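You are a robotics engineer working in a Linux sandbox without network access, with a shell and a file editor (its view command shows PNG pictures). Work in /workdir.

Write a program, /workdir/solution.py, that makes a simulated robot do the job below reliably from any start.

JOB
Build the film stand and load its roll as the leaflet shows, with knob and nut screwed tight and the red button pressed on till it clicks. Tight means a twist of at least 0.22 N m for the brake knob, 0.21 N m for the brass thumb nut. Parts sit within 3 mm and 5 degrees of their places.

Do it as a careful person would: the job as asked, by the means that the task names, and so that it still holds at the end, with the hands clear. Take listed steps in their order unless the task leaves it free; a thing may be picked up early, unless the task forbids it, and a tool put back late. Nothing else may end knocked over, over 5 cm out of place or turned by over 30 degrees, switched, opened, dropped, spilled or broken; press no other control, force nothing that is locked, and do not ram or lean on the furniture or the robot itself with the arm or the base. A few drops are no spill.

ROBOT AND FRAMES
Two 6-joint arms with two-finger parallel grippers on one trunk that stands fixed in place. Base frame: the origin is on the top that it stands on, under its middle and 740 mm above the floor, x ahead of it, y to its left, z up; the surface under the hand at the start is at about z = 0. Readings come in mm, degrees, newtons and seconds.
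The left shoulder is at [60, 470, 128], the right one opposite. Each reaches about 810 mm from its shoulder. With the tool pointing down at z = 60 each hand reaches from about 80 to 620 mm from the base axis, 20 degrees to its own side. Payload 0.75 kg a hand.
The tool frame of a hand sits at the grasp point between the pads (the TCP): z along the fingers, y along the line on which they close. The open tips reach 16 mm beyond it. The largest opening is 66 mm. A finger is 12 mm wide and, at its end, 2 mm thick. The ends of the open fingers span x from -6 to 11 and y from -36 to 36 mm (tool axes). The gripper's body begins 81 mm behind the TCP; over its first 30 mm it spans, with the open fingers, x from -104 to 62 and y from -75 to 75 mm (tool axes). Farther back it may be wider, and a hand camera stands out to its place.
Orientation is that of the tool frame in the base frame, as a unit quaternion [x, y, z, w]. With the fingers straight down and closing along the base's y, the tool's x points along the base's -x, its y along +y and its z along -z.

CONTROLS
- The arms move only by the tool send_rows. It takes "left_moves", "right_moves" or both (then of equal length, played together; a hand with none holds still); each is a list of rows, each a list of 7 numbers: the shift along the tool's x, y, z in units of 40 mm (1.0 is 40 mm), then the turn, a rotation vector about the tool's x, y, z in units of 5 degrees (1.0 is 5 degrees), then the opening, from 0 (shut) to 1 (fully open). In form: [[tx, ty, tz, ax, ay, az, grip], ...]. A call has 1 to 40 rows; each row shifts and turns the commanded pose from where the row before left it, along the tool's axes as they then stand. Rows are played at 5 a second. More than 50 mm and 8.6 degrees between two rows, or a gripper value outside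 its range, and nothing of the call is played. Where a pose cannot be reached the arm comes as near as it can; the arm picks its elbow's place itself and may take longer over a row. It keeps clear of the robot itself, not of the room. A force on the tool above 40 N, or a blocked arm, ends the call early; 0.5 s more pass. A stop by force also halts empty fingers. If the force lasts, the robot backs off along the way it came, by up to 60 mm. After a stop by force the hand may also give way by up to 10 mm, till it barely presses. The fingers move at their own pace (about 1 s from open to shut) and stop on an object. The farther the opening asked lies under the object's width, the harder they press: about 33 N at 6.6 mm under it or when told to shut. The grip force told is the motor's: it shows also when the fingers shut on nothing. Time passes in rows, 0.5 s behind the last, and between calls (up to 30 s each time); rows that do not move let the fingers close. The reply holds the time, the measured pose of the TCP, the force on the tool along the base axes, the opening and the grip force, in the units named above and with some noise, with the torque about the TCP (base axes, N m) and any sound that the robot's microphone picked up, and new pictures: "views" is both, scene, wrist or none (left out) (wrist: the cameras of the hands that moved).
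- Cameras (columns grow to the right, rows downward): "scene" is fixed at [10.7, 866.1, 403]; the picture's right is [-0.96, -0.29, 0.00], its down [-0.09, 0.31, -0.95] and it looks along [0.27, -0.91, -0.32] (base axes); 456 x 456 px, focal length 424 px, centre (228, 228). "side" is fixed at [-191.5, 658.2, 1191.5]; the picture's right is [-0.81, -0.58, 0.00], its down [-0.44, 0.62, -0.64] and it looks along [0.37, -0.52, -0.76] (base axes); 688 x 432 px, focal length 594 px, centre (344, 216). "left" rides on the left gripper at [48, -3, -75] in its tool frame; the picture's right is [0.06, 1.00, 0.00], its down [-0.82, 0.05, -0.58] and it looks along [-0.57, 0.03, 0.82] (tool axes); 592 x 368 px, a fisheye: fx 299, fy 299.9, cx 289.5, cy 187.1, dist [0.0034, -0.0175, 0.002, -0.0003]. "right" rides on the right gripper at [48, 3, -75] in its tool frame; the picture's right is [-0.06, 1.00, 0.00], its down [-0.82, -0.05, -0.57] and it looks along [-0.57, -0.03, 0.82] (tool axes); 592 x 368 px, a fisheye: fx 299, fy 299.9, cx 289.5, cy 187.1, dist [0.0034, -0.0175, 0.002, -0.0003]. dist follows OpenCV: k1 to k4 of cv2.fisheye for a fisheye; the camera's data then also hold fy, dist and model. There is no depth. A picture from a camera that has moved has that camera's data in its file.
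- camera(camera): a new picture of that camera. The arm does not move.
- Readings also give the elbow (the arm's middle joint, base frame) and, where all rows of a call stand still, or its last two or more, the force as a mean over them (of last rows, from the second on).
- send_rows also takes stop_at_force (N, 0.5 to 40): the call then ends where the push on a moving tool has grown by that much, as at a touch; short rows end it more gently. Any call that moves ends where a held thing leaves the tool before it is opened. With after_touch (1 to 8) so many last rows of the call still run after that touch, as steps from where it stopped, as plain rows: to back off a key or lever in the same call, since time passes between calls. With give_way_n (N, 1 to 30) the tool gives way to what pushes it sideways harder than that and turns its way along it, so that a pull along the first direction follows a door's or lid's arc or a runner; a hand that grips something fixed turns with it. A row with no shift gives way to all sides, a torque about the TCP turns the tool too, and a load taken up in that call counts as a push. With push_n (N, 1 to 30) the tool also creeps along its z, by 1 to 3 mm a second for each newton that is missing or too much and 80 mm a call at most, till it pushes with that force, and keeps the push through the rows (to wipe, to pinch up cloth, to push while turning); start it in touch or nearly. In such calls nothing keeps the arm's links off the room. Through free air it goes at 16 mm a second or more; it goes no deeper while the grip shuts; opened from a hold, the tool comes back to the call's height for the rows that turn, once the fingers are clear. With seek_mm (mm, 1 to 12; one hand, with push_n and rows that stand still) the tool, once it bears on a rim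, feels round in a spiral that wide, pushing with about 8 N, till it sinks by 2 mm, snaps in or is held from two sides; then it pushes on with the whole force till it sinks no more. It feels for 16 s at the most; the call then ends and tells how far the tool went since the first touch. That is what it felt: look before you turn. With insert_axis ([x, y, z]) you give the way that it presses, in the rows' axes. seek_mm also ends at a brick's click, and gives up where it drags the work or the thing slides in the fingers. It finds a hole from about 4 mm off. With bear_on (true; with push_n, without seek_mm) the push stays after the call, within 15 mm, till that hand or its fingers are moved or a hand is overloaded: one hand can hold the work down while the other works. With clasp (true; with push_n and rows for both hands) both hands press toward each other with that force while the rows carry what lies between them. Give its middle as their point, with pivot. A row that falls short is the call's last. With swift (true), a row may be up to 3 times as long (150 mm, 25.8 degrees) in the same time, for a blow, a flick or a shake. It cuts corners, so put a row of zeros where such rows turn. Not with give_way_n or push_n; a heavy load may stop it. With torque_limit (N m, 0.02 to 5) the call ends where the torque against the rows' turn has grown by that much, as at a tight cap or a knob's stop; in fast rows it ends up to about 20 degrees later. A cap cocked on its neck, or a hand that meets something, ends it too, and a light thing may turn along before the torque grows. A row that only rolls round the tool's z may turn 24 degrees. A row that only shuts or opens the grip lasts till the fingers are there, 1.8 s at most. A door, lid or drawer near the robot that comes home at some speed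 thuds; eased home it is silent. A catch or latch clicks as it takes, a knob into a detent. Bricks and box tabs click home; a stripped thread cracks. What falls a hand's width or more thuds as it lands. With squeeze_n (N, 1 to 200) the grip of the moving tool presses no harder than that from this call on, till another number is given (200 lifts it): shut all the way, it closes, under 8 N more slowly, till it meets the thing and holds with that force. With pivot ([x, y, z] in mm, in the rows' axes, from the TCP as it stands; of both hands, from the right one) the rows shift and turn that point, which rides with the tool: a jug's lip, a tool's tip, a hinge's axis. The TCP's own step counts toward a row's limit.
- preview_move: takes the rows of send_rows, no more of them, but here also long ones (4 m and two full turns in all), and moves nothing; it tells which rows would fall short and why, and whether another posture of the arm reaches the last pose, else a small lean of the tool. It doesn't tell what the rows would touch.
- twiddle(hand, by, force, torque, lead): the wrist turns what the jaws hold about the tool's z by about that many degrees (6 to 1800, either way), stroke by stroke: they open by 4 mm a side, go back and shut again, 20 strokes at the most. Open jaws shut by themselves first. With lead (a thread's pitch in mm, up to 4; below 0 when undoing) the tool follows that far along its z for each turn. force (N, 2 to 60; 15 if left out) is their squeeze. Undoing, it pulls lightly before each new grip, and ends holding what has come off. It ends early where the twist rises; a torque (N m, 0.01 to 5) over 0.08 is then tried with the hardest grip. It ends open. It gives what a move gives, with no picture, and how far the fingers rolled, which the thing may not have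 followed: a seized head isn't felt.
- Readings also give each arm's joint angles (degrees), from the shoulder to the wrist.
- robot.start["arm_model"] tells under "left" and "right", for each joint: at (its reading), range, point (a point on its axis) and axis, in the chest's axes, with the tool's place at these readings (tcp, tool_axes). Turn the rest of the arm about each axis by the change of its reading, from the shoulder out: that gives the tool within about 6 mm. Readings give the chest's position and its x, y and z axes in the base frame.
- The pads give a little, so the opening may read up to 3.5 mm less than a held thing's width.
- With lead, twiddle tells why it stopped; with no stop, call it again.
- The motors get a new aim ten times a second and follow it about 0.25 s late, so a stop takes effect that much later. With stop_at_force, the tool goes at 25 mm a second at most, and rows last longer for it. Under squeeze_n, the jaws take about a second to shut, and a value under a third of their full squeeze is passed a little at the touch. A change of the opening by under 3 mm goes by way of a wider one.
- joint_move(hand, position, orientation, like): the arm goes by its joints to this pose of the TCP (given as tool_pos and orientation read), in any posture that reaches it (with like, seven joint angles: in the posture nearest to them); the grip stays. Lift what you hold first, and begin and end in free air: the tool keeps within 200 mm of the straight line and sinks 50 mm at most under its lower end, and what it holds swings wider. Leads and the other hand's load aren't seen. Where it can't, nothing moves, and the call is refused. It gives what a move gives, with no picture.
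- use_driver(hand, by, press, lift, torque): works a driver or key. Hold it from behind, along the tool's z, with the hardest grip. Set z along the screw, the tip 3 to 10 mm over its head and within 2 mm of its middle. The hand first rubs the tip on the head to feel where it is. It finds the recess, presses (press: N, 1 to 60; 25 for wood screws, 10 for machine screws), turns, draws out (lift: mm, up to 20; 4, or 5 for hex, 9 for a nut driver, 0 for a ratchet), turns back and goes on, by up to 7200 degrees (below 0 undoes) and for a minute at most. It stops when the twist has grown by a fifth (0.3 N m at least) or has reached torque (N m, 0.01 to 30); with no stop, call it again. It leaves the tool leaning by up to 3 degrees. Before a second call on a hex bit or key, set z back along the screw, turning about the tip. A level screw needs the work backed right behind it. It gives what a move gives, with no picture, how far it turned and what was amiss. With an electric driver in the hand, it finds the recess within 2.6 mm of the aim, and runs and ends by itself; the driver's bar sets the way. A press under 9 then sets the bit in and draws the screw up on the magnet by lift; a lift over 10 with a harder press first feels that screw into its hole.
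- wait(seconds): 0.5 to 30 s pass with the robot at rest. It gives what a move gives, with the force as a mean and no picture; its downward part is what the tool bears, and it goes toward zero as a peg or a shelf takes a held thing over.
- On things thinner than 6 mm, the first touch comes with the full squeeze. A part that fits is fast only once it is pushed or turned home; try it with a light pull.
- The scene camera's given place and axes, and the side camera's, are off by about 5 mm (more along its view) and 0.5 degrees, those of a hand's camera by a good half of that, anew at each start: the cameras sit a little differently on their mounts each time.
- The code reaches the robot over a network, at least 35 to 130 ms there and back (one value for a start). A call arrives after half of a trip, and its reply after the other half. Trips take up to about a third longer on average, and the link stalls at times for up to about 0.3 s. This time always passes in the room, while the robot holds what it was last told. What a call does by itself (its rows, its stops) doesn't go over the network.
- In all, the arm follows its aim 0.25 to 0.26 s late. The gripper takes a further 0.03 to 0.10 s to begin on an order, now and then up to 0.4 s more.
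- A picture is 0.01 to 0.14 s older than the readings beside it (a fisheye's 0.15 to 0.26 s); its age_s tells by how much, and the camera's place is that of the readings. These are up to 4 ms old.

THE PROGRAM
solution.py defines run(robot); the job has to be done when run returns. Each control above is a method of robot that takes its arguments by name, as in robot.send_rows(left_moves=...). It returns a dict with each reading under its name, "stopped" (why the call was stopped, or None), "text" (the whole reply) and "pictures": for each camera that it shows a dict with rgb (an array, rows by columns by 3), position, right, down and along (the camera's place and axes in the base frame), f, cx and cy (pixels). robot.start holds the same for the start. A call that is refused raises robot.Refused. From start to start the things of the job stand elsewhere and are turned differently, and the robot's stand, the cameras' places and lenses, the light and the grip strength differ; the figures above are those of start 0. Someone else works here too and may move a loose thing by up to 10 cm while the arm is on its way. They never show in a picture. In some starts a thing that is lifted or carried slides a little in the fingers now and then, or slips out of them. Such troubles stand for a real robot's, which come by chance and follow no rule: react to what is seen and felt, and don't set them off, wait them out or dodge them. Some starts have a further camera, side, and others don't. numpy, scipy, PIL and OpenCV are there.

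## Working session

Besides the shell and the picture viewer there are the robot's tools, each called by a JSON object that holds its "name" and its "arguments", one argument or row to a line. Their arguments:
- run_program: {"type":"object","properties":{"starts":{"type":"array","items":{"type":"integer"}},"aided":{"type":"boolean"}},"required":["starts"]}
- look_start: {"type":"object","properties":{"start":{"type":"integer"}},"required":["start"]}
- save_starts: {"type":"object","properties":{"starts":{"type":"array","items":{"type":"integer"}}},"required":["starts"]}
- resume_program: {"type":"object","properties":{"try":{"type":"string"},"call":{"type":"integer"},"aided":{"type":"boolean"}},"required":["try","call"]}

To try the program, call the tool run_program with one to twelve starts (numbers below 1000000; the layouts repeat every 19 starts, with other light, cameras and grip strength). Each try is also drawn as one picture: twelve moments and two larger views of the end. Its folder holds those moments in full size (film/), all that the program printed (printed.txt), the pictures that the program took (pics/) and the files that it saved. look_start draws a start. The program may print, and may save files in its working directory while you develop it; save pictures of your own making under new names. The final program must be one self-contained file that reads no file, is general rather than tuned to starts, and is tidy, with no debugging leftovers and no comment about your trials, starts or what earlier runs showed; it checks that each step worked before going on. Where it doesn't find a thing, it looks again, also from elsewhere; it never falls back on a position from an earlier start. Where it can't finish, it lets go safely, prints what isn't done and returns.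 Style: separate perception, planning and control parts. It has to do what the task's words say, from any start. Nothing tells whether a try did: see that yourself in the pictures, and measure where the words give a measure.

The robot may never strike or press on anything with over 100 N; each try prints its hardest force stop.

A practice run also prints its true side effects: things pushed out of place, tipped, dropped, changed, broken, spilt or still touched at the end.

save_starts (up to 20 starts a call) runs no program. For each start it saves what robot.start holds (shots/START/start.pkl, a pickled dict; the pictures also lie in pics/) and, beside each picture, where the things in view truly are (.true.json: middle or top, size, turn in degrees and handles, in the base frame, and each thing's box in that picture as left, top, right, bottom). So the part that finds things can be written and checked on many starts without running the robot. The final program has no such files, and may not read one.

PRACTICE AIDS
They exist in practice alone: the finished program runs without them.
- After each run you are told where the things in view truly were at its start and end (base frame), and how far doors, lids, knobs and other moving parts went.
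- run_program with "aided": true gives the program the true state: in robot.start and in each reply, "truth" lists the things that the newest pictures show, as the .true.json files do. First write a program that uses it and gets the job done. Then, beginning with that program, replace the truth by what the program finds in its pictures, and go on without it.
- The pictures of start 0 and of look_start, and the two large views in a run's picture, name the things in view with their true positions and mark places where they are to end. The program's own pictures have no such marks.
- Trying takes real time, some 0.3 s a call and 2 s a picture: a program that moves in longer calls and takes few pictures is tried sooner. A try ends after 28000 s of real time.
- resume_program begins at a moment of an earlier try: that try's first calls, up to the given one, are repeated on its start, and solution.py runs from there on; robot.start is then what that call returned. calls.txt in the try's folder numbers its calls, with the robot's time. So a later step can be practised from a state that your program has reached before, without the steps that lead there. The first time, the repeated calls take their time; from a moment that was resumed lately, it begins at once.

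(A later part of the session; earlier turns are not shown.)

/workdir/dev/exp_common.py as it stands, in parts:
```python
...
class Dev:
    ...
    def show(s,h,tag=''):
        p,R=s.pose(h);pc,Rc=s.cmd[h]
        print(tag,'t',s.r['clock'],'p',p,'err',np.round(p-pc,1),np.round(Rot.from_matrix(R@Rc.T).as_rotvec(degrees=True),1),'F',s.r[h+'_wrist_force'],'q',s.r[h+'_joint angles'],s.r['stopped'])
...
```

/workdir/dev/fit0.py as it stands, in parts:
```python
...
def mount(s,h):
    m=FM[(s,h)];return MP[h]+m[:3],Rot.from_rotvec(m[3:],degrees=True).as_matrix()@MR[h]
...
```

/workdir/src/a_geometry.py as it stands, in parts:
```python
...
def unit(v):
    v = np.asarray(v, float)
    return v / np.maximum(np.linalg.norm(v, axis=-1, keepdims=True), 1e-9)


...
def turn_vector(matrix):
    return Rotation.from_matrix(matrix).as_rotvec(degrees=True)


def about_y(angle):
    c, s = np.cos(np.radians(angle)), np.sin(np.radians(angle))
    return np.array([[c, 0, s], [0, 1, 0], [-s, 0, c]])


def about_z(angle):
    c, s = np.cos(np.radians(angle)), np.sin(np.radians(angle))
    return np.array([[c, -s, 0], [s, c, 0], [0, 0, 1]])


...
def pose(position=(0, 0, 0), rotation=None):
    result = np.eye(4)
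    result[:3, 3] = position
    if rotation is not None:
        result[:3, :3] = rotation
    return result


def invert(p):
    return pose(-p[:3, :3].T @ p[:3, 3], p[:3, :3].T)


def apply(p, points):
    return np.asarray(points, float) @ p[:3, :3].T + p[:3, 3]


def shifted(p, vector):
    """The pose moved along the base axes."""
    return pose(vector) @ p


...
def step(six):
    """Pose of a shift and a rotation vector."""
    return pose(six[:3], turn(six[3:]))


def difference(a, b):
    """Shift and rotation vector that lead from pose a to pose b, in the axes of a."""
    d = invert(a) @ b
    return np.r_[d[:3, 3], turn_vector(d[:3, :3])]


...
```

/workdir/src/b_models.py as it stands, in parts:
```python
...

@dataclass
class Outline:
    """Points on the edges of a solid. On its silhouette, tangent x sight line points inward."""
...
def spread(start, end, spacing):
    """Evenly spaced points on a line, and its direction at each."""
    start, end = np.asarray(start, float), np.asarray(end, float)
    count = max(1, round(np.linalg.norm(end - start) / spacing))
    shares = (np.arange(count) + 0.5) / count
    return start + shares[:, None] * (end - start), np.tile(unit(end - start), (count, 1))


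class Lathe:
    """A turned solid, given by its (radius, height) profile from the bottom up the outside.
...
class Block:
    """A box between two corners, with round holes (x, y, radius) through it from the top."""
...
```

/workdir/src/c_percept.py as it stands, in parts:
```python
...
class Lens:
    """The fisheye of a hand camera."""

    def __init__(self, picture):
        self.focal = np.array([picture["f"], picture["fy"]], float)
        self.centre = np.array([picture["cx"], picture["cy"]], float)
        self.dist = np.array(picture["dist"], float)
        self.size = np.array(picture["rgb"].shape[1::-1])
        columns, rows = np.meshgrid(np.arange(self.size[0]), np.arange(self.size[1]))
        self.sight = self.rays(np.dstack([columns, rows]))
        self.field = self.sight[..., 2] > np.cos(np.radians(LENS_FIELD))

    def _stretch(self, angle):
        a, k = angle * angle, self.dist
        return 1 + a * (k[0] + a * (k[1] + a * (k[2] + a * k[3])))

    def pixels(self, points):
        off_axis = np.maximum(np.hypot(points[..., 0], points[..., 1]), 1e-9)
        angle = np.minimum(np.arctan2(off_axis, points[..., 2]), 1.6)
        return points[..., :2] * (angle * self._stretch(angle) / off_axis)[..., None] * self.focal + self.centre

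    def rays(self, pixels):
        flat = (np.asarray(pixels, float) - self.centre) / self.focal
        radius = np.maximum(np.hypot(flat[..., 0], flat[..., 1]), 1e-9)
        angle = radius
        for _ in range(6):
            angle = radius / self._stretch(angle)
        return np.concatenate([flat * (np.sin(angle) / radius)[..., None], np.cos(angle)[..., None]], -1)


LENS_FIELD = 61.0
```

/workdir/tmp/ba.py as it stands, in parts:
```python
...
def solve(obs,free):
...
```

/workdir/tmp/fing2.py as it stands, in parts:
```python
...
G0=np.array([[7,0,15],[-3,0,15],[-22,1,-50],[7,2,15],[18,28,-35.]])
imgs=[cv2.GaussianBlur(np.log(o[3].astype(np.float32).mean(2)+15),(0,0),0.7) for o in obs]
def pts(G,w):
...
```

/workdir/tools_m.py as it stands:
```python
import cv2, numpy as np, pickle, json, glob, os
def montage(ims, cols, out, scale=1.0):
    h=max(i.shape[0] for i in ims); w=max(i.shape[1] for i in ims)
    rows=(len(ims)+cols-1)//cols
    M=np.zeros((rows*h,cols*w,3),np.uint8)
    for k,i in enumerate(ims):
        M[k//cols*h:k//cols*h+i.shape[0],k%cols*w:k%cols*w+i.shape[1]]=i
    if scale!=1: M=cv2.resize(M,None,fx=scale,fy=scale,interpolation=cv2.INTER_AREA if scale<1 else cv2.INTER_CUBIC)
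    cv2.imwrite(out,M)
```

```bash
cd /workdir && python3 - <<'E'
s=open('src/b_models.py').read()
i=s.index("@dataclass\nclass Body:")
s=s[:i]+'''class Slab(Block):
    """A flat block that is known by the border of its top face."""

    def __init__(self, low, high, spacing, sides_alike):
        super().__init__(low, high, spacing=spacing)
        self.sides_alike = sides_alike

    def outline(self, eye):
        edges = super().outline(eye)
        edges = edges[edges.points[:, 2] > self.middle[2] + self.half[2] - 1e-6]
        return Outline(edges.points, edges.tangents, edges.silhouette | (not self.sides_alike))


@dataclass(frozen=True)
class Colour:
    """Mean and spread of log red over green, log blue over green and log brightness.

    Colours are measured against the grey of the board.
    """
    mean: tuple
    spread: tuple

    def likeness(self, tints):
        off = (tints - np.float32(self.mean)) / np.float32(self.spread)
        return 1 / (1 + ((off * off).sum(-1) / 6) ** 3)


@dataclass
class Body:
    """A solid at a pose."""
    solid: object
    pose: np.ndarray
    colour: Colour = None

    def moved(self, p):
        return Body(self.solid, p @ self.pose, self.colour)

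    def outline(self, eye):
        local_eye = apply(invert(self.pose), eye)
        edges = self.solid.outline(local_eye)
        return edges[~self.solid.hides(edges.points, local_eye, -0.3)].moved(self.pose)

    def hides(self, points, eye, margin):
        back = invert(self.pose)
        return self.solid.hides(apply(back, points), apply(back, eye), margin)

    def gap(self, points):
        return self.solid.gap(apply(invert(self.pose), points))

    def skin(self):
        return apply(self.pose, self.solid.skin())


def tube(bore, outer, height):
    return Lathe([(bore, 0), (outer, 0), (outer, height), (bore, height)])


def rod(at, shoulder, top):
    """A rod on the plate: 8 mm thick at its end, and 14 mm thick up to its shoulder if it has one."""
    foot = [(7, PLATE_TOP), (7, shoulder - 1), (6, shoulder), (4, shoulder)] if shoulder else [(4, PLATE_TOP)]
    return Lathe([(0, PLATE_TOP), *foot, (4, top - 1), (3, top), (0, top)], at=at)


# The stand's frame lies on the table under the middle of its plate; x points away from the robot.
BOARD_TOP, PLATE_TOP = 12.0, 26.0
GREY = Colour((0.0, 0.0, 0.0), (0.035, 0.045, 0.4))
GREEN = Colour((-0.47, -0.28, -0.45), (0.11, 0.11, 0.4))
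BOARD = Slab((-170, -330, 0), (130, 330, BOARD_TOP), 8, sides_alike=False)
PLATE = Slab((-59.7, -94.7, BOARD_TOP), (59.7, 94.7, PLATE_TOP), 4, sides_alike=True)
SPINDLE = rod((0, 38), None, 151)
POST = rod((0, -42), 132, 150)
STUD = rod((-40, -75), 50, 59)


class Arm:
    """The kinematics of one arm. Joint angles are counted as those of the right arm."""
    UPPER_ARM, FOREARM, HAND = np.array([59.55, 0, 300]), 300.0, 199.7
    LOW, HIGH = np.array([-170, -100, 16, -165, -100, -168]), np.array([170, 68, 165, 165, 122, 168])

    def __init__(self, hand, start):
        self.hand = hand
        self.shoulder = np.add(start["chest position"], start["arm_model"][hand]["point"][1]).round()
        self.signs = np.array([-1, 1, 1, -1, 1, -1]) if hand == "left" else np.ones(6)

    def joints_of(self, reading):
        return np.delete(reading[f"{self.hand}_joint angles"], 2) * self.signs

    def as_read(self, joints):
        return np.insert(joints * self.signs, 2, 0).tolist()

    def links(self, q):
        """Poses of the upper arm, the forearm, the wrist and the tool."""
        upper = pose(self.shoulder, about_z(q[0]) @ about_y(q[1]))
        fore = upper @ pose(self.UPPER_ARM, about_y(q[2]))
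        wrist = fore @ pose(UP * self.FOREARM, about_z(q[3]) @ about_y(q[4]))
        return upper, fore, wrist, wrist @ pose(UP * self.HAND, about_z(q[5]))

    def forward(self, q):
        return self.links(q)[3]

    def inverse(self, tool):
        """Joint angles for a tool pose, elbow up; None if it is out of reach."""
        wrist = tool[:3, 3] - tool[:3, 2] * self.HAND - self.shoulder
        a, b = np.linalg.norm(self.UPPER_ARM), self.FOREARM
        cosine = (wrist @ wrist - a * a - b * b) / (2 * a * b)
        if abs(cosine) > 1:
            return None
        bend, crank = np.arccos(cosine), np.arctan2(self.UPPER_ARM[0], self.UPPER_ARM[2])
        lean = np.arctan2(np.hypot(*wrist[:2]), wrist[2]) - np.arctan2(b * np.sin(bend), a + b * cosine)
        q = np.degrees([np.arctan2(wrist[1], wrist[0]), lean - crank, bend + crank])
        m = (about_z(q[0]) @ about_y(q[1] + q[2])).T @ tool[:3, :3]
        return np.r_[q, np.degrees([np.arctan2(m[1, 2], m[0, 2]), np.arccos(np.clip(m[2, 2], -1, 1)),
                                    np.arctan2(m[2, 1], -m[2, 0])])]

    def allows(self, q):
        return q is not None and bool(((q > self.LOW) & (q < self.HIGH)).all())

    def weight_torques(self, q):
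        """Torque of the arm's own weight about each joint, in N m."""
        upper, fore, wrist, tool = self.links(q)
        masses = [(1, 0.8, apply(upper, (20, 0, 206))), (2, 0.32, apply(fore, (0, 0, 105))),
                  (3, 0.41, apply(fore, (0, 0, 251))), (4, 0.12, apply(wrist, (0, 0, 45))),
                  (5, 0.6, apply(tool, (-12, 0, -90)))]
        joints = [(upper, UP), (upper, upper[:3, 1]), (fore, fore[:3, 1]),
                  (wrist, fore[:3, 2]), (wrist, wrist[:3, 1]), (wrist, tool[:3, 2])]
        torques = np.zeros(6)
        for j, (link, axis) in enumerate(joints):
            x, y, _ = sum(mass * (centre - link[:3, 3]) for carrier, mass, centre in masses if carrier >= j)
            torques[j] = 9.81e-3 * (x * axis[1] - y * axis[0])
        return torques


# The gripper in its tool frame. A finger's y is counted outward from its pad.
FULL_OPENING = 66.0
FINGER_BORDER = np.array([(-27.5, 7.7, -54.9), (-1.5, 0.38, 16.7), (10.95, 0.23, 16.1),
                          (9.86, 2.95, 11.3), (19.8, 26.5, -39.9)])
'''
open('src/b_models.py','w').write(s)

s=open('src/c_percept.py').read()
s=s.replace('''    """The fisheye of a hand camera."""
''','''    """The fisheye of a hand camera."""
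    FIELD = 61.0
''').replace('LENS_FIELD))','self.FIELD))').replace('\n\nLENS_FIELD = 61.0\n','\n').replace('\n\nLENS_FIELD = 61.0','\n')
s=s.rstrip()+'''


def tints_of(colours):
    """Colours as log red over green, log blue over green and log brightness."""
    logs = np.log(colours + np.float32(0.08))
    return logs @ np.float32([[1, 0, 1 / 3], [-1, -1, 1 / 3], [0, 1, 1 / 3]])


class View:
    """A picture, balanced so that the board is white, and the camera's pose for it."""
    CONTRAST = np.float32([[1 / 3, 1 / 3, 1 / 3], [0.9, -0.9, 0], [0.45, 0.45, -0.9]]).T

    def __init__(self, lens, rgb, grey, camera_pose, blind):
        self.lens, self.rgb, self.pose, self.blind = lens, rgb, camera_pose, blind
        self.balance(grey)

    def balance(self, grey):
        self.colours = cv2.GaussianBlur(self.rgb.astype(np.float32), (0, 0), 0.7) / np.float32(grey)
        slopes = (self.colours[::4, 2::4] - self.colours[::4, :-2:4]) @ self.CONTRAST / 2
        self.grain = float(np.median(np.linalg.norm(slopes, axis=-1)))

    @property
    def eye(self):
        return self.pose[:3, 3]

    def pixels(self, points):
        return self.lens.pixels((points - self.eye) @ self.pose[:3, :3])

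    def rays(self, pixels):
        return self.lens.rays(pixels) @ self.pose[:3, :3].T

    def shows(self, pixels):
        spots = pixels.round().astype(int)
        held_in = np.clip(spots, 2, self.lens.size - 3)
        return (spots == held_in).all(-1) & ~self.blind[held_in[..., 1], held_in[..., 0]]

    def sample(self, pixels):
        pixels = pixels.astype(np.float32)
        return cv2.remap(self.colours, pixels[..., 0], pixels[..., 1], cv2.INTER_LINEAR,
                         borderMode=cv2.BORDER_REPLICATE)

    def edges_across(self, pixels, normals, reach, colour, silhouette):
        """Offsets and weights of the picture's edges along lines through the pixels.

        On a silhouette, an edge counts the more the better its inner side shows the colour.
        """
        offsets = np.arange(-reach - 3, reach + 4)
        lines = pixels[:, None] + normals[:, None] * offsets[:, None]
        aside = 1.3 * normals[:, None, ::-1] * [1, -1]
        before, middle, after = (self.sample(lines + k * aside) for k in (-1, 0, 1))
        profile = (before + middle + after) / 3
        slope = np.linalg.norm((profile[:, 3:-1] - profile[:, 1:-3]) @ self.CONTRAST, axis=-1) / 2
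        askew = np.linalg.norm((after - before)[:, 3:-3] @ self.CONTRAST, axis=-1) / 2.6
        low, peak, high = slope[:, :-2], slope[:, 1:-1], slope[:, 2:]
        strength = np.maximum(peak - askew - self.grain, 0) / (profile[:, 3:-3].mean(-1) + 0.4)
        weights = strength / (strength + 0.012) * ((peak >= low) & (peak > high)) * self.shows(lines[:, 3:-3])
        if colour:
            like = colour.likeness(tints_of(profile))
            fitting = like[:, 6:] * (1 - 0.6 * like[:, :-6])
            weights *= np.where(silhouette[:, None], 0.12 + 0.88 * fitting, 0.7)
        return offsets[3:-3] + np.clip(0.5 * (low - high) / np.minimum(low - 2 * peak + high, -1e-9), -1, 1), weights


@dataclass
class Fit:
    """Where the edges put a frame, how sure that is, and how well the edges agree."""
    pose: np.ndarray
    covariance: np.ndarray
    support: float
    count: int


def edge_matches(body, view, frame, reach, screens, inner_edges):
    """For the body's visible outline: how it moves across itself with the frame, and the edges near it."""
    edges = body.outline(view.eye)
    if not inner_edges:
        edges = edges[edges.silhouette]
    edges = edges[view.shows(view.pixels(edges.points))]
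    for screen in screens:
        edges = edges[~screen.hides(edges.points, view.eye, 1.0)]
    if not len(edges):
        return None
    pixels = view.pixels(edges.points)
    slopes = np.stack([view.pixels(edges.points + 0.1 * axis) - pixels for axis in frame[:3, :3].T], -1) * 10
    along = unit(np.einsum("nij,nj->ni", slopes, edges.tangents @ frame[:3, :3]))
    normals = along[:, ::-1] * [1, -1]
    shift = np.einsum("ni,nij->nj", normals, slopes)
    motion = np.c_[shift, np.radians(np.cross(apply(invert(frame), edges.points), shift))]
    return (motion, *view.edges_across(pixels, normals, reach, body.colour, edges.silhouette))


def fit_edges(bodies, views, frame, covariance, first_blur, screens=()):
    """Move the bodies, as one with the frame, onto the edges in the views.

    The covariance is that of the frame's pose before, in its own axes. Edges are first matched
    loosely (first_blur, in pixels), then ever more closely. Screens stay put and hide what is behind.
    """
    blurs = [first_blur]
    while blurs[-1] > 0.8:
        blurs.append(max(0.45 * blurs[-1], 0.8))
    prior, current = np.linalg.inv(covariance), frame
    for blur in blurs:
        moved = [body.moved(current @ invert(frame)) for body in bodies]
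        matches = [edge_matches(body, view, current, int(2 * blur + 2), [*screens, *moved[:k], *moved[k + 1:]], blur < 3)
                   for view in views for k, body in enumerate(moved)]
        if not any(matches):
            return Fit(frame, covariance, 0.0, 0)
        motion, offsets, weights = (np.concatenate(column) for column in zip(*filter(None, matches)))
        so_far, change = difference(frame, current), np.zeros(6)
        for _ in range(8):
            near = weights * np.exp(-0.5 * ((offsets - (motion @ change)[:, None]) / blur) ** 2)
            total = near.sum(1)
            weighted = motion.T / (total + 0.15) / (1.7 * blur) ** 2
            information = prior + (weighted * total) @ motion
            change = np.linalg.solve(information, weighted @ (near * offsets).sum(1) - prior @ so_far)
        current = current @ step(change)
    return Fit(current, np.linalg.inv(information), float(np.minimum(near.max(1) / 0.5, 1).mean()), len(motion))


def spreads(*values):
    """Covariance of independent errors."""
    return np.diag(np.square(np.concatenate([np.atleast_1d(v) for v in values]).astype(float)))


class Strip:
    """Some straight edges, all of them silhouettes."""

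    def __init__(self, lines):
        points, tangents = (np.concatenate(column) for column in zip(*(spread(a, b, 2.0) for a, b in lines)))
        self.edges = Outline(points, tangents, np.ones(len(points), bool))

    def outline(self, _eye):
        return self.edges

    def hides(self, points, _eye, _margin):
        return np.zeros(len(points), bool)


class HandCamera:
    """A hand camera: its lens, its pose on the tool and what the fingers hide of its picture."""
    FINGER_COLOUR = Colour((0.0, 0.0, -1.3), (0.2, 0.2, 0.3))

    def __init__(self, hand, start):
        picture = start["pictures"][hand]
        self.lens = Lens(picture)
        axes = Rotation.from_matrix(np.transpose([picture["right"], picture["down"], picture["along"]]))
        self.mount = invert(read_pose(start, hand)) @ pose(picture["position"], axes.as_matrix())
        self.grey = np.array([0.86, 1.0, 1.1]) * np.median(picture["rgb"][..., 1])

    def find_mount(self, rgb, opening):
        """Correct the camera's pose on the tool by where the fingers show."""
        lines = []
        for side in (-1, 1):
            back, heel, tip, outer, knuckle = FINGER_BORDER * [1, side, 1] + [0, side * opening / 2, 0]
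            for a, b, first, last in ((back, heel, 0.15, 0.97), (heel, tip, 0.1, 0.9), (outer, knuckle, 0.03, 0.6)):
                lines.append((a + (b - a) * first, a + (b - a) * last)[::side])
        fingers = Body(Strip(lines), np.eye(4), self.FINGER_COLOUR)
        view = View(self.lens, rgb, self.grey, self.mount, ~self.lens.field)
        fits = []
        for shift in itertools.product((-3.5, 0, 3.5), (-2.5, 2.5), (-4, 4)):
            start = pose(shift)
            fits.append(fit_edges([fingers.moved(start)], [view], start, spreads([3] * 3, [0.25] * 3), 8))
        best = max(fits, key=lambda fit: fit.support)
        if best.support > 0.6:
            self.mount = invert(best.pose) @ self.mount
        return best.support

    def blind_spots(self, opening):
        mask = np.uint8(~self.lens.field)
        width, height = self.lens.size
        border = np.array([(-34, 9, -72), *FINGER_BORDER[1:4], (18.5, 22.5, -32), (24, 45, -36)])
        for side in (-1, 1):
            corners = border * [1, side, 1] + [0, side * opening / 2, 0]
            points = np.concatenate([np.linspace(a, b, 6) for a, b in zip(corners, corners[1:])])
            line = self.lens.pixels(apply(invert(self.mount), points))
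            far = width / 2 + side * width
            polygon = np.vstack([line, (far, line[-1, 1]), (far, 2 * height), (line[0, 0], 2 * height)])
            cv2.fillPoly(mask, [polygon.round().astype(np.int32)], 1)
        return cv2.dilate(mask, np.ones((7, 7), np.uint8)) > 0

    def view(self, rgb, tool, opening):
        return View(self.lens, rgb, self.grey, tool @ self.mount, self.blind_spots(opening))


def read_pose(reading, hand):
    return pose(reading[f"{hand}_tool_pos"], Rotation.from_quat(reading[f"{hand}_orientation"]).as_matrix())


class Calibration:
    """Where a hand truly is for given readings of its motors: a Kalman filter fed by pictures.

    Its state: shift of the arm (3), joint offsets (6), bending under weight (2), tilt of the
    camera (3) and an error of the tool's pose that holds only near the present posture (6).
    """
    LOCAL = spreads([0.9] * 3, [0.15] * 3)

    def __init__(self, arm):
        self.arm, self.state, self.posture = arm, np.zeros(20), None
        self.state[9:11] = 0.05, 0.1
        self.covariance = spreads([8, 8, 2], [1.5, 1.5, 1.5, 2.5, 2.5, 2.5], [0.12, 0.25], [0.35] * 3, [0] * 6)

    def _bending(self, joints, x):
        return x[3:9] + np.r_[0, x[9:11], 0, 0, 0] * self.arm.weight_torques(joints)

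    @staticmethod
    def _at_tool(x):
        return step(x[14:] + np.r_[0, 0, 0, x[11:14]])

    def true_pose(self, joints, x=None):
        x = self.state if x is None else x
        return shifted(self.arm.forward(joints + self._bending(joints, x)), x[:3]) @ self._at_tool(x)

    def joints_for(self, tool):
        """The readings at which the tool truly has that pose; None if it is out of reach."""
        bent = self.arm.inverse(shifted(tool @ invert(self._at_tool(self.state)), -self.state[:3]))
        return None if bent is None else bent - self._bending(bent, self.state)

    def predict(self, joints):
        """The true pose at new readings, and its covariance in the tool's axes."""
        moved = np.inf if self.posture is None else np.linalg.norm((joints - self.posture) * [1, 1, 1, 0.5, 0.5, 0.3])
        self.posture, kept = joints, np.exp(-moved / 25)
        fading = np.r_[np.ones(14), np.full(6, kept)]
        self.state, self.covariance = self.state * fading, self.covariance * np.outer(fading, fading)
        self.covariance[14:, 14:] += (1 - kept ** 2) * self.LOCAL
        tool = self.true_pose(joints)
        self.slopes = np.transpose([difference(tool, self.true_pose(joints, self.state + 0.01 * e)) * 100
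                                    for e in np.eye(20)])
        self.expected = tool, self.slopes @ self.covariance @ self.slopes.T + spreads([0.25] * 3, [0.06] * 3)
        return self.expected

    def correct(self, tool, covariance):
        """Take in the pose that a picture gave, starting from the last prediction."""
        expected, before = self.expected
        gain = self.covariance @ self.slopes.T @ np.linalg.inv(before)
        self.state = self.state + gain @ difference(expected, tool)
        self.covariance = self.covariance - gain @ (before - covariance) @ gain.T
'''
open('src/c_percept.py','w').write(s)
E
cat > dev/lib.py <<'E'
import sys,pickle,json,glob,time,os; sys.path[:0]=['.']
from tools_m import montage
for _f in sorted(glob.glob('/workdir/src/*.py')): exec(compile(open(_f).read(),_f,'exec'))
np.set_printoptions(precision=2,suppress=True,linewidth=170)
def load(run):
    log=pickle.load(open(f'runs/{run}/log.pkl','rb'));w=None;out=[]
    for n,kw,r in log:
        if 'clock' in r: w=r
        if n=='camera': out.append(dict(h=kw['camera'],read=w,rgb=r['pictures'][kw['camera']]['rgb'],truth=r.get('truth'),kw=kw))
    return log[0][2],out
def draw(view,bodies,centre=None,size=70,zoom=5,gamma=1,screens=()):
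    im=view.rgb[...,::-1].copy()
    if gamma!=1: im=(255*(im/255.)**gamma).astype(np.uint8)
    u0=np.zeros(2)
    if centre is not None:
        u0=view.pixels(np.array(centre,float)).round()-size//2;M=np.float32([[zoom,0,-zoom*u0[0]+(zoom-1)/2],[0,zoom,-zoom*u0[1]+(zoom-1)/2]])
        im=cv2.warpAffine(im,M,(size*zoom,size*zoom),flags=cv2.INTER_CUBIC)
    else: zoom=1
    for b in bodies:
        e=b.outline(view.eye);e=e[view.shows(view.pixels(e.points))]
        for q,s in zip(view.pixels(e.points),e.silhouette): cv2.circle(im,tuple(np.clip((q-u0)*zoom+(zoom-1)/2,-9,9999).round().astype(int).tolist()),1 if zoom>1 else 0,(0,255,255) if s else (255,0,255),-1)
    return cv2.rotate(im,cv2.ROTATE_180)
E
cat > tmp/t1.py <<'E'
exec(open('dev/lib.py').read())
G,M=pickle.load(open('tmp/fing.pkl','rb'));m0=np.mean(list(M.values()),0)
for s in range(19):
    d=pickle.load(open(f'shots/{s}/start.pkl','rb'))
    for h in HANDS:
        c=HandCamera(h,d);a=c.mount.copy();t=time.time();sup=c.find_mount(d['pictures'][h]['rgb'],66)
        print(s,h[0],'%.2f'%sup,a[:3,3],c.mount[:3,3]-a[:3,3],M[(s,h)][:3]-m0[:3],turn_vector(c.mount[:3,:3]@a[:3,:3].T),'%.2fs'%(time.time()-t))
E
python3 tmp/t1.py | head -20
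```

```text
0 l 0.23 [ 48.53  -1.99 -74.66] [0. 0. 0.] [-2.45 -1.51  4.7 ] [0. 0. 0.] 0.06s
0 r 0.22 [ 47.69   2.95 -74.55] [0. 0. 0.] [ 2.27 -0.18 -1.99] [0. 0. 0.] 0.06s
1 l 0.32 [ 47.7   -4.05 -74.94] [0. 0. 0.] [-0.2   1.54 -4.03] [0. 0. 0.] 0.06s
1 r 0.26 [ 47.29   2.75 -74.26] [0. 0. 0.] [-0.59  0.06  3.65] [0. 0. 0.] 0.06s
2 l 0.24 [ 48.23  -3.33 -74.97] [0. 0. 0.] [0.85 0.34 0.53] [0. 0. 0.] 0.06s
2 r 0.27 [ 47.38   2.78 -74.66] [0. 0. 0.] [-1.71  0.33  0.87] [0. 0. 0.] 0.06s
3 l 0.23 [ 47.69  -1.84 -74.85] [0. 0. 0.] [2.13 1.21 0.78] [0. 0. 0.] 0.06s
3 r 0.23 [ 47.63   2.74 -74.46] [0. 0. 0.] [ 1.38 -0.17  2.89] [0. 0. 0.] 0.06s
4 l 0.23 [ 48.33  -2.04 -74.55] [0. 0. 0.] [ 0.29  1.09 -0.9 ] [0. 0. 0.] 0.06s
4 r 0.24 [ 47.54   2.69 -74.75] [0. 0. 0.] [-3.29 -0.19  1.09] [0. 0. 0.] 0.06s
5 l 0.41 [ 47.87  -4.03 -74.98] [0. 0. 0.] [ 2.3   1.07 -2.35] [0. 0. 0.] 0.06s
5 r 0.36 [ 47.33   2.93 -74.56] [0. 0. 0.] [-0.41 -0.97  0.9 ] [0. 0. 0.] 0.06s
6 l 0.27 [ 47.72  -4.13 -74.99] [0. 0. 0.] [ 1.31  0.24 -2.69] [0. 0. 0.] 0.06s
6 r 0.32 [ 47.08   2.78 -74.56] [0. 0. 0.] [ 1.16  2.11 -4.34] [0. 0. 0.] 0.06s
7 l 0.27 [ 48.55  -3.45 -74.83] [0. 0. 0.] [-0.46  1.28  0.29] [0. 0. 0.] 0.06s
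7 r 0.28 [ 47.6    2.81 -74.63] [0. 0. 0.] [-1.31 -0.2   1.38] [0. 0. 0.] 0.06s
8 l 0.26 [ 48.08  -2.44 -74.86] [0. 0. 0.] [ 1.98 -0.03 -3.81] [0. 0. 0.] 0.06s
8 r 0.23 [ 47.64   2.79 -74.65] [0. 0. 0.] [-2.11 -0.18  0.22] [0. 0. 0.] 0.06s
9 l 0.31 [ 48.36  -3.35 -75.04] [0. 0. 0.] [ 3.48 -1.44  4.54] [0. 0. 0.] 0.06s
9 r 0.23 [ 47.59   2.85 -74.34] [0. 0. 0.] [-4.59  1.28  4.07] [0. 0. 0.] 0.06s
```

```bash
cd /workdir && cat > tmp/t2.py <<'E'
exec(open('dev/lib.py').read())
G,M=pickle.load(open('tmp/fing.pkl','rb'));m0=np.mean(list(M.values()),0);print(G-m0[:3])
ims=[]
for s,h in ((3,'left'),(17,'right')):
    d=pickle.load(open(f'shots/{s}/start.pkl','rb'));c=HandCamera(h,d);c.mount[:3,3]=np.array([47.6,-2.9 if h=='left' else 2.9,-74.7])+M[(s,h)][:3]-m0[:3]
    v=View(c.lens,d['pictures'][h]['rgb'],c.grey,c.mount,~c.lens.field);lines=[]
    for side in (-1,1):
        back, heel, tip, outer, knuckle = FINGER_BORDER * [1, side, 1] + [0, side * 33, 0]
        for a, b, first, last in ((back, heel, 0.15, 0.97), (heel, tip, 0.1, 0.9), (outer, knuckle, 0.03, 0.6)): lines.append((a + (b - a) * first, a + (b - a) * last)[::side])
    b=Body(Strip(lines),np.eye(4));ims.append(draw(v,[b],gamma=.6))
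    e=b.outline(0);u=v.pixels(e.points);t=unit(v.pixels(e.points+.1*e.tangents)-u);n=t[:,::-1]*[1,-1]
    print(c.grey,v.grain);print(tints_of(v.sample((u+3*n)[None]))[0,::12],tints_of(v.sample((u-3*n)[None]))[0,::12])
montage(ims,2,'tmp/a.png',1.3)
E
python3 tmp/t2.py
```

```text
[[ 10.95   0.23  16.14]
 [ -1.5    0.38  16.71]
 [-27.48   7.74 -54.87]
 [  9.85   2.95  11.31]
 [ 19.77  26.55 -39.91]]Traceback (most recent call last):
  File "/workdir/tmp/t2.py", line 11, in <module>
    e=b.outline(0);u=v.pixels(e.points);t=unit(v.pixels(e.points+.1*e.tangents)-u);n=t[:,::-1]*[1,-1]
  File "/workdir/src/b_models.py", line 198, in outline
    local_eye = apply(invert(self.pose), eye)
  File "/workdir/src/a_geometry.py", line 75, in apply
    return np.asarray(points, float) @ p[:3, :3].T + p[:3, 3]
           ~~~~~~~~~~~~~~~~~~~~~~~~~~^~~~~~~~~~~~~
ValueError: matmul: Input operand 0 does not have enough dimensions (has 0, gufunc core with signature (n?,k),(k,m?)->(n?,m?) requires 1)
```

View /workdir/tmp/a.png

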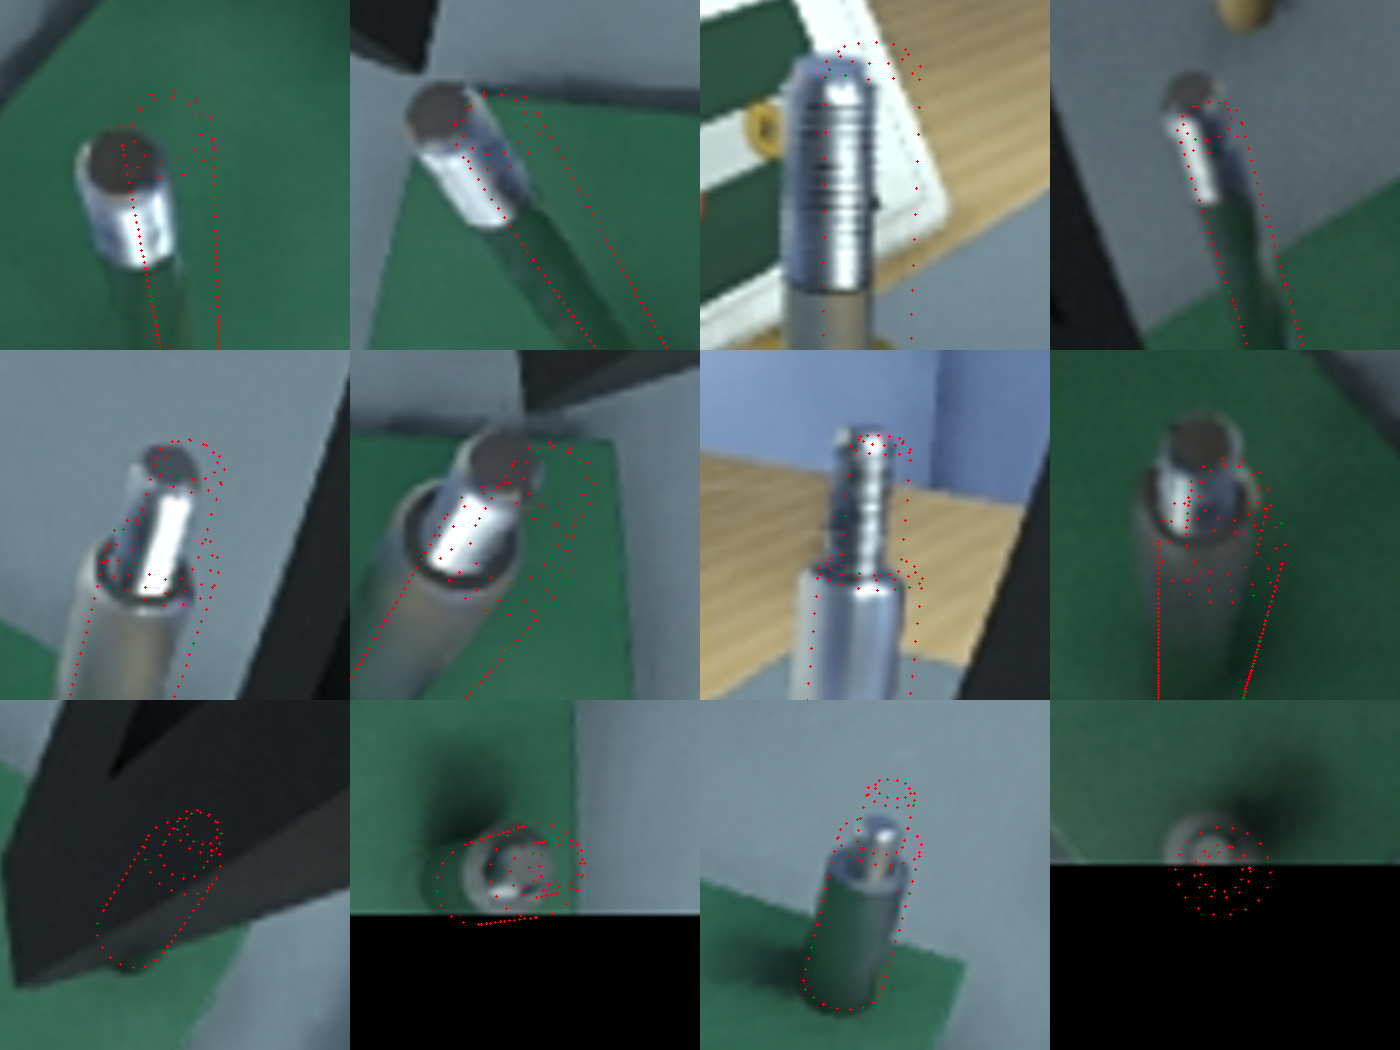

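```bash
cd /workdir && sed -i 's/b.outline(0)/b.outline(v.eye)/' tmp/t2.py && python3 tmp/t2.py
```

```text
[[ 10.95   0.23  16.14]
 [ -1.5    0.38  16.71]
 [-27.48   7.74 -54.87]
 [  9.85   2.95  11.31]
 [ 19.77  26.55 -39.91]]
[ 91.16 106.   116.6 ] 0.005702263675630093
[[-0.   -0.03  0.13]
 [ 0.08 -0.1   0.66]
 [ 0.08 -0.1   0.7 ]
 [ 0.01 -0.03  0.01]
 [-0.   -0.03  0.04]
 [-0.    0.08 -0.38]
 [ 0.22 -0.34 -0.4 ]
 [-0.   -0.02 -0.26]
 [-0.02 -0.01  0.13]] [[ 0.02 -0.02 -0.94]
 [ 0.03 -0.06 -0.98]
 [ 0.03 -0.03 -0.96]
 [ 0.08 -0.06 -0.71]
 [ 0.04 -0.06 -0.72]
 [ 0.05 -0.03 -1.  ]
 [ 0.05 -0.05 -1.08]
 [ 0.05 -0.05 -1.08]
 [ 0.03 -0.04 -0.6 ]]
[75.68 88.   96.8 ] 0.013340441510081291
[[ 0.19 -0.3  -0.22]
 [ 0.19 -0.31 -0.14]
 [-0.03  0.1   0.04]
 [ 0.22 -0.37  0.09]
 [ 0.22 -0.37  0.18]
 [-0.03 -0.14  0.61]
 [ 0.06 -0.1   0.54]
 [-0.46 -0.23 -0.41]
 [-0.51 -0.27 -0.34]] [[-0.02 -0.03 -0.75]
 [ 0.03 -0.04 -0.87]
 [-0.07 -0.01 -0.99]
 [ 0.04 -0.12 -0.8 ]
 [ 0.14 -0.13 -0.59]
 [ 0.02  0.03 -1.24]
 [-0.02 -0.06 -1.23]
 [ 0.06  0.03 -1.25]
 [ 0.08 -0.06 -0.61]]
```

```bash
cd /workdir && sed -i 's/\* last)\[::side\])/* last)[::-side])/; s/FINGER_COLOUR = Colour((0.0, 0.0, -1.3), (0.2, 0.2, 0.3))/FINGER_COLOUR = Colour((0.03, -0.04, -1.0), (0.1, 0.1, 0.25))/' src/c_percept.py && cat > tmp/t3.py <<'E'
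exec(open('dev/lib.py').read())
d=pickle.load(open('shots/0/start.pkl','rb'));c=HandCamera('left',d);v=c.view(d['pictures']['left']['rgb'],read_pose(d,'left'),66)
for b,m in ((Body(tube(4,22,8),pose((400,50,20))),(400,50,24)),(Body(PLATE,pose((400,0,0))),(400,0,26)),(Body(BOARD,pose((400,0,0))),(400,0,12)),(Body(Block((-58,-14,0),(58,14,10)),pose((400,0,0))),(400,0,5))):
    e=b.outline(v.eye);e=e[e.silhouette];u=v.pixels(e.points);t=unit(v.pixels(e.points+.1*e.tangents)-u);n=t[:,::-1]*[1,-1]
    print(len(e),(((v.pixels(np.array(m,float))-u)*n).sum(1)>0).mean())
E
python3 tmp/t3.py; python3 tmp/t1.py | head -14
```

```text
67 0.8208955223880597
107 1.0
240 1.0
122 1.0
0 l 0.96 [ 48.53  -1.99 -74.66] [-2.79 -2.65  2.95] [-2.45 -1.51  4.7 ] [-0.22 -0.06  0.01] 0.06s
0 r 0.97 [ 47.69   2.95 -74.55] [ 2.68 -0.77 -4.11] [ 2.27 -0.18 -1.99] [ 0.19 -0.12 -0.03] 0.06s
1 l 0.98 [ 47.7   -4.05 -74.94] [ 0.27  2.57 -5.61] [-0.2   1.54 -4.03] [-0.21 -0.1   0.  ] 0.06s
1 r 0.96 [ 47.29   2.75 -74.26] [ 0.47 -0.29  1.64] [-0.59  0.06  3.65] [0.08 0.02 0.05] 0.06s
2 l 0.98 [ 48.23  -3.33 -74.97] [ 0.98  0.38 -1.03] [0.85 0.34 0.53] [-0.12 -0.05  0.01] 0.06s
2 r 0.96 [ 47.38   2.78 -74.66] [-1.    0.01 -0.95] [-1.71  0.33  0.87] [ 0.11 -0.09  0.13] 0.06s
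3 l 0.98 [ 47.69  -1.84 -74.85] [ 2.72  0.36 -1.24] [2.13 1.21 0.78] [ 0.04 -0.04 -0.36] 0.06s
3 r 0.95 [ 47.63   2.74 -74.46] [1.87 0.06 0.94] [ 1.38 -0.17  2.89] [-0.21 -0.08  0.01] 0.06s
4 l 0.94 [ 48.33  -2.04 -74.55] [ 0.22 -0.26 -2.72] [ 0.29  1.09 -0.9 ] [-0.03  0.   -0.02] 0.06s
4 r 0.97 [ 47.54   2.69 -74.75] [-2.72 -0.3  -0.55] [-3.29 -0.19  1.09] [-0.14 -0.    0.2 ] 0.05s
5 l 0.96 [ 47.87  -4.03 -74.98] [ 2.72  2.06 -3.86] [ 2.3   1.07 -2.35] [-0.06  0.04 -0.16] 0.05s
5 r 0.97 [ 47.33   2.93 -74.56] [ 0.49 -1.41 -0.95] [-0.41 -0.97  0.9 ] [ 0.2  -0.04 -0.24] 0.05s
6 l 0.96 [ 47.72  -4.13 -74.99] [ 1.81  1.71 -4.09] [ 1.31  0.24 -2.69] [-0.29 -0.01  0.02] 0.05s
6 r 0.99 [ 47.08   2.78 -74.56] [ 2.2   1.45 -6.5 ] [ 1.16  2.11 -4.34] [ 0.02 -0.1   0.07] 0.05s
```

```bash
cd /workdir && sed 's/np.log(o\[3\].astype(np.float32).mean(2)+15)/o[3].astype(np.float32).mean(2)\/70/; s#tmp\/fing.pkl#tmp/fing_lin.pkl#' tmp/fing2.py > tmp/fing3.py && time python3 tmp/fing3.py | head -8 && python3 -c "
import pickle,numpy as np
G,M=pickle.load(open('tmp/fing_lin.pkl','rb'));m0=np.mean(list(M.values()),0);print((G-m0[:3]).round(2).tolist(),G.round(2).tolist())"
```

```text
[-42.08  39.19 122.61] [-66.46  41.15 128.82] [-58.69  45.02  89.09] [-67.03  90.69 -34.58] [-50.93  64.75   5.51]
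12 0.8673668667426659 [  7.    -2.48  16.24  -3.49  -0.29  17.61 -23.51   2.6  -49.45   7.46   2.11  15.22  16.85  27.51 -35.35]
8 0.4283588445865474 [  7.05  -2.34  16.41  -4.09  -0.51  18.29 -23.58   3.84 -49.41   7.52   2.14  15.27  16.76  27.42 -35.37]
5 0.1913114410189583 [  7.78  -0.7   19.41  -4.77   0.45  24.86 -28.25   6.37 -49.     7.4    2.    15.74  16.92  26.3  -35.  ]
3 0.1233400988824479 [  8.23  -0.59  20.3   -4.5    0.12  21.88 -28.9    6.7  -49.07   7.31   2.22  15.97  16.99  26.21 -35.02]
3 0.08159715422078181 [  8.65  -0.09  21.    -3.91  -0.12  21.02 -29.41   7.08 -48.52   6.97   1.29  18.32  17.46  25.   -35.  ]
[2.14 1.5  2.87 0.28 0.14 0.25] [-2.53 -0.45  4.14 -0.09 -0.01 -0.06]
[[-4.98 -2.02  9.08 -0.29 -0.05 -0.08]
[[11.17, 0.36, 16.86], [-1.38, 0.33, 16.88], [-26.88, 7.52, -52.65], [9.5, 1.73, 14.18], [19.98, 25.45, -39.14]] [[8.65, -0.09, 21.0], [-3.91, -0.12, 21.02], [-29.41, 7.08, -48.52], [6.97, 1.29, 18.32], [17.46, 25.0, -35.0]]
real	0m42.580s
user	0m45.755s
sys	0m0.336s
```

```bash
cd /workdir && python3 - <<'E'
s=open('src/b_models.py').read()
i=s.index("FINGER_BORDER = ")
s=s[:i]+'''FINGER_BORDER = np.array([(-26.9, 7.5, -52.7), (-1.4, 0.33, 16.9), (11.15, 0.35, 16.85),
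                          (9.5, 1.73, 14.2), (20.0, 25.45, -39.1)])
'''
open('src/b_models.py','w').write(s)
E
cat >> dev/lib.py <<'E'
def register_run(run,c0,extra=(),verbose=False):
    start,obs=load(run);S=pose([*c0,0]);bodies=[Body(BOARD,S,GREY),Body(PLATE,S,GREEN)]+[Body(r,S) for r in extra]
    cams={h:HandCamera(h,start) for h in HANDS};cal={h:Calibration(Arm(h,start)) for h in HANDS}
    for h in HANDS: cams[h].find_mount(start['pictures'][h]['rgb'],66)
    for o in obs:
        h=o['h']
        if h not in HANDS: continue
        q=cal[h].arm.joints_of(o['read']);tool,cov=cal[h].predict(q);v=cams[h].view(o['rgb'],tool,o['read'][h+'_width'])
        sd=np.sqrt(np.diag(cov));blur=float(np.clip(1.0*sd[:3].max()+3*sd[3:].max(),2.5,20))
        f=fit_edges(bodies,[v],tool,cov,blur);t2=tool@invert(f.pose)@tool
        if verbose: print(h[0],'%.1f %.2f %d'%(blur,f.support,f.count),difference(tool,t2),np.sqrt(np.diag(f.covariance)))
        if f.support>.6: cal[h].correct(t2,f.covariance);v.pose=t2@cams[h].mount
        g=np.mgrid[-160:121:10,-320:321:10,12:13].reshape(3,-1).T;g=g[(abs(g[:,0])>80)|(abs(g[:,1])>115)];u=v.pixels(apply(S,g));u=u[v.shows(u)].round().astype(int)
        if len(u)>300 and f.support>.6: cams[h].grey=np.median(o['rgb'][u[:,1],u[:,0]],0);v.balance(cams[h].grey)
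        o.update(view=v,fit=f,tool=t2,S=S)
    return [o for o in obs if 'view' in o]
E
cat > tmp/t4.py <<'E'
exec(open('dev/lib.py').read())
t=time.time();O=register_run('005_start3',(353,0),verbose=True);print(time.time()-t)
E
python3 tmp/t4.py | awk 'NR<34||NR>60'
```

```text
l 20.0 0.86 263 [-4.12 -7.03 -5.86  0.42 -3.14 -0.88] [0.76 0.87 0.76 0.19 0.18 0.1 ]
l 2.5 0.89 232 [ 0.3  -0.16 -0.07 -0.09 -0.04 -0.03] [0.63 0.66 0.56 0.14 0.14 0.08]
l 2.5 0.85 218 [-0.15  0.05 -0.17  0.04  0.01  0.03] [0.57 0.55 0.5  0.12 0.13 0.07]
l 2.5 0.84 189 [-0.02 -0.27 -0.01  0.02 -0.01  0.01] [0.53 0.49 0.46 0.1  0.12 0.07]
l 2.5 0.86 278 [ 0.03  0.04  0.45 -0.05  0.1  -0.  ] [0.45 0.44 0.4  0.09 0.1  0.07]
l 3.1 0.80 264 [ 0.07  0.33 -0.41 -0.12 -0.14  0.03] [0.49 0.44 0.42 0.08 0.13 0.09]
l 2.5 0.81 318 [ 0.16  0.56  1.18 -0.11 -0.2   0.05] [0.57 0.66 0.55 0.1  0.13 0.08]
l 2.5 0.78 237 [ 0.13  1.3   0.88 -0.09  0.01 -0.05] [0.53 0.42 0.37 0.08 0.14 0.11]
l 2.5 0.86 203 [-0.05 -0.27  0.19  0.12  0.02  0.02] [0.43 0.42 0.41 0.09 0.12 0.09]
l 2.5 0.85 284 [-0.78  0.69 -0.53  0.03  0.04 -0.11] [0.64 0.46 0.38 0.08 0.13 0.08]
l 2.5 0.78 262 [ 0.02 -0.59 -0.54 -0.04 -0.03 -0.02] [0.53 0.55 0.65 0.11 0.11 0.1 ]
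l 2.5 0.90 296 [ 0.15  0.3   0.21 -0.09  0.01  0.  ] [0.53 0.57 0.55 0.1  0.11 0.09]
l 2.5 0.85 280 [-0.46 -0.37 -0.04  0.1   0.03 -0.07] [0.42 0.53 0.44 0.11 0.09 0.08]
l 2.5 0.81 279 [0.07 0.14 0.05 0.   0.1  0.01] [0.4  0.5  0.49 0.11 0.08 0.07]
l 2.5 0.91 247 [-0.29 -0.31 -0.34 -0.02 -0.11  0.03] [0.4  0.55 0.44 0.12 0.08 0.08]
l 2.5 0.94 284 [ 0.34 -0.28 -0.19 -0.01  0.07 -0.08] [0.44 0.59 0.46 0.11 0.08 0.08]
l 2.5 0.92 290 [ 0.04 -0.06  0.14 -0.02  0.   -0.01] [0.48 0.61 0.49 0.11 0.08 0.09]
l 2.5 0.91 276 [ 0.19 -0.24 -0.71 -0.06 -0.03 -0.06] [0.48 0.6  0.45 0.11 0.09 0.09]
l 2.5 0.93 299 [-0.04  0.07  0.01 -0.04  0.08  0.01] [0.44 0.55 0.43 0.11 0.08 0.07]
l 2.5 0.94 272 [-0.21 -0.3   0.02  0.06  0.02  0.07] [0.38 0.51 0.42 0.11 0.07 0.07]
l 2.5 0.89 207 [-0.25 -0.23 -0.47  0.   -0.01  0.01] [0.5  0.44 0.37 0.12 0.09 0.08]
l 2.5 0.85 241 [-0.49 -0.27  0.5   0.03  0.04 -0.01] [0.4  0.48 0.39 0.11 0.09 0.07]
l 2.5 0.92 252 [-0.4  -0.07 -0.25 -0.08  0.03 -0.1 ] [0.37 0.42 0.34 0.11 0.09 0.08]
l 2.5 0.95 246 [ 0.28  0.21 -0.61 -0.01  0.04  0.05] [0.39 0.42 0.39 0.1  0.11 0.07]
l 2.5 0.72 290 [-0.41  0.2  -0.01  0.12  0.03 -0.06] [0.48 0.6  0.59 0.11 0.08 0.11]
l 2.5 0.78 225 [ 0.52 -0.45 -0.11 -0.12 -0.14  0.04] [0.65 0.63 0.38 0.11 0.12 0.11]
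l 2.5 0.89 235 [-0.63  0.09  0.   -0.02 -0.01  0.01] [0.39 0.42 0.39 0.1  0.11 0.08]
l 2.5 0.90 236 [-1.09  0.87  0.13 -0.04 -0.08  0.09] [0.55 0.45 0.37 0.08 0.13 0.09]
l 2.5 0.94 262 [ 0.15 -0.19 -0.81 -0.08  0.05  0.01] [0.53 0.53 0.52 0.09 0.1  0.11]
l 2.5 0.89 260 [-0.69  0.3   0.57 -0.   -0.06  0.09] [0.48 0.42 0.37 0.08 0.11 0.08]
l 2.5 0.88 240 [-1.17 -0.28  0.29 -0.08  0.03 -0.  ] [0.44 0.44 0.37 0.1  0.12 0.07]
r 20.0 0.67 253 [ 2.96 -2.48 -5.39  0.86  0.21  1.91] [0.91 0.96 0.82 0.21 0.22 0.12]
r 2.5 0.89 230 [-0.18  0.25  0.14 -0.03  0.02 -0.01] [0.68 0.68 0.59 0.14 0.16 0.08]
r 2.5 0.99 215 [-1.41  0.5   0.85  0.26  0.06  0.02] [0.48 0.48 0.35 0.11 0.13 0.09]
r 2.5 0.93 222 [-0.12  0.57 -0.32 -0.03 -0.02  0.  ] [0.5  0.47 0.32 0.11 0.12 0.09]
l 2.5 0.90 79 [ 0.17  0.25 -0.15 -0.08  0.06  0.02] [0.82 0.86 0.87 0.11 0.1  0.16]
l 2.5 0.90 79 [-0.37  0.08 -0.29 -0.04 -0.09  0.05] [0.81 0.84 0.8  0.11 0.1  0.14]
l 2.5 0.81 72 [ 0.52 -0.45 -0.05  0.12 -0.09 -0.2 ] [0.79 0.98 1.03 0.14 0.11 0.15]
l 2.5 0.82 71 [ 0.81 -0.06  0.09  0.    0.06 -0.1 ] [0.77 0.97 1.03 0.13 0.1  0.14]
1.6628615856170654
```

```bash
cd /workdir && cat > tmp/t5.py <<'E'
exec(open('dev/lib.py').read())
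R={'005_start3':(353,0),'005_start6':(303,0),'004_start6':(303,0)};ALL=[]
for run,c in R.items():
    O=register_run(run,c);V=[]
    for o in O:
        if o['fit'].support>.7: v=o['view'];v.pose=invert(o['S'])@v.pose;V.append(v)
    ALL.append(V)
    for name,L in (('spindle',Lathe([(0,140),(4,140),(4,150),(3,151),(0,151)],at=(0,38),spacing=1)),('post tip',Lathe([(0,138),(4,138),(4,149),(3,150),(0,150)],at=(0,-42),spacing=1)),('post sh',Lathe([(0,60),(7,60),(7,131),(6,132),(0,132)],at=(0,-42),spacing=1)),('stud',Lathe([(0,26),(7,26),(7,49),(6,50),(0,50)],at=(-40,-75),spacing=1)),('peg',Lathe([(0,12),(5,12),(5,26),(0,26)],at=(42,160),spacing=1))):
        fr=pose(L.at+[0,0,L.slabs[:,1].max()]);f=fit_edges([Body(L,np.eye(4))],V,fr,spreads([3]*3,[.01]*3),5)
        print(run,name,f.pose[:3,3],round(f.support,2),f.count)
V=ALL[2];ims=[]
for v in [V[i] for i in (0,1,2,3,5)]:
    for L,c in ((SPINDLE,(0,38,142)),(POST,(0,-42,139)),(STUD,(-40,-75,48))): ims.append(draw(v,[Body(L,np.eye(4))],c,size=56,zoom=6))
montage([ims[i+3*j] for i in range(3) for j in range(5)],5,'tmp/a.png')
E
python3 tmp/t5.py
```

```text
005_start3 spindle [  0.04  39.97 151.55] 0.48 3190
005_start3 post tip [ -0.36 -39.82 151.75] 0.49 4121
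005_start3 post sh [ -0.33 -39.7  133.67] 0.6 13435
005_start3 stud [-40.23 -74.89  52.39] 0.61 7986
005_start3 peg [ 44.69 161.98  20.3 ] 0.07 2818
005_start6 spindle [ -0.01  39.93 151.25] 0.54 3450
005_start6 post tip [ -0.31 -39.94 151.55] 0.54 4228
005_start6 post sh [ -0.19 -39.9  133.34] 0.64 13741
005_start6 stud [-40.15 -74.85  52.44] 0.69 7771
005_start6 peg [ 46.55 169.21  18.18] 0.13 2496
004_start6 spindle [  0.24  39.86 151.29] 0.5 476
004_start6 post tip [  0.1  -39.65 144.43] 0.44 492
004_start6 post sh [  0.11 -39.76 132.66] 0.72 1616
004_start6 stud [-39.88 -74.36  53.66] 0.64 437
004_start6 peg [ 45.76 164.66  23.8 ] 0.2 298
```

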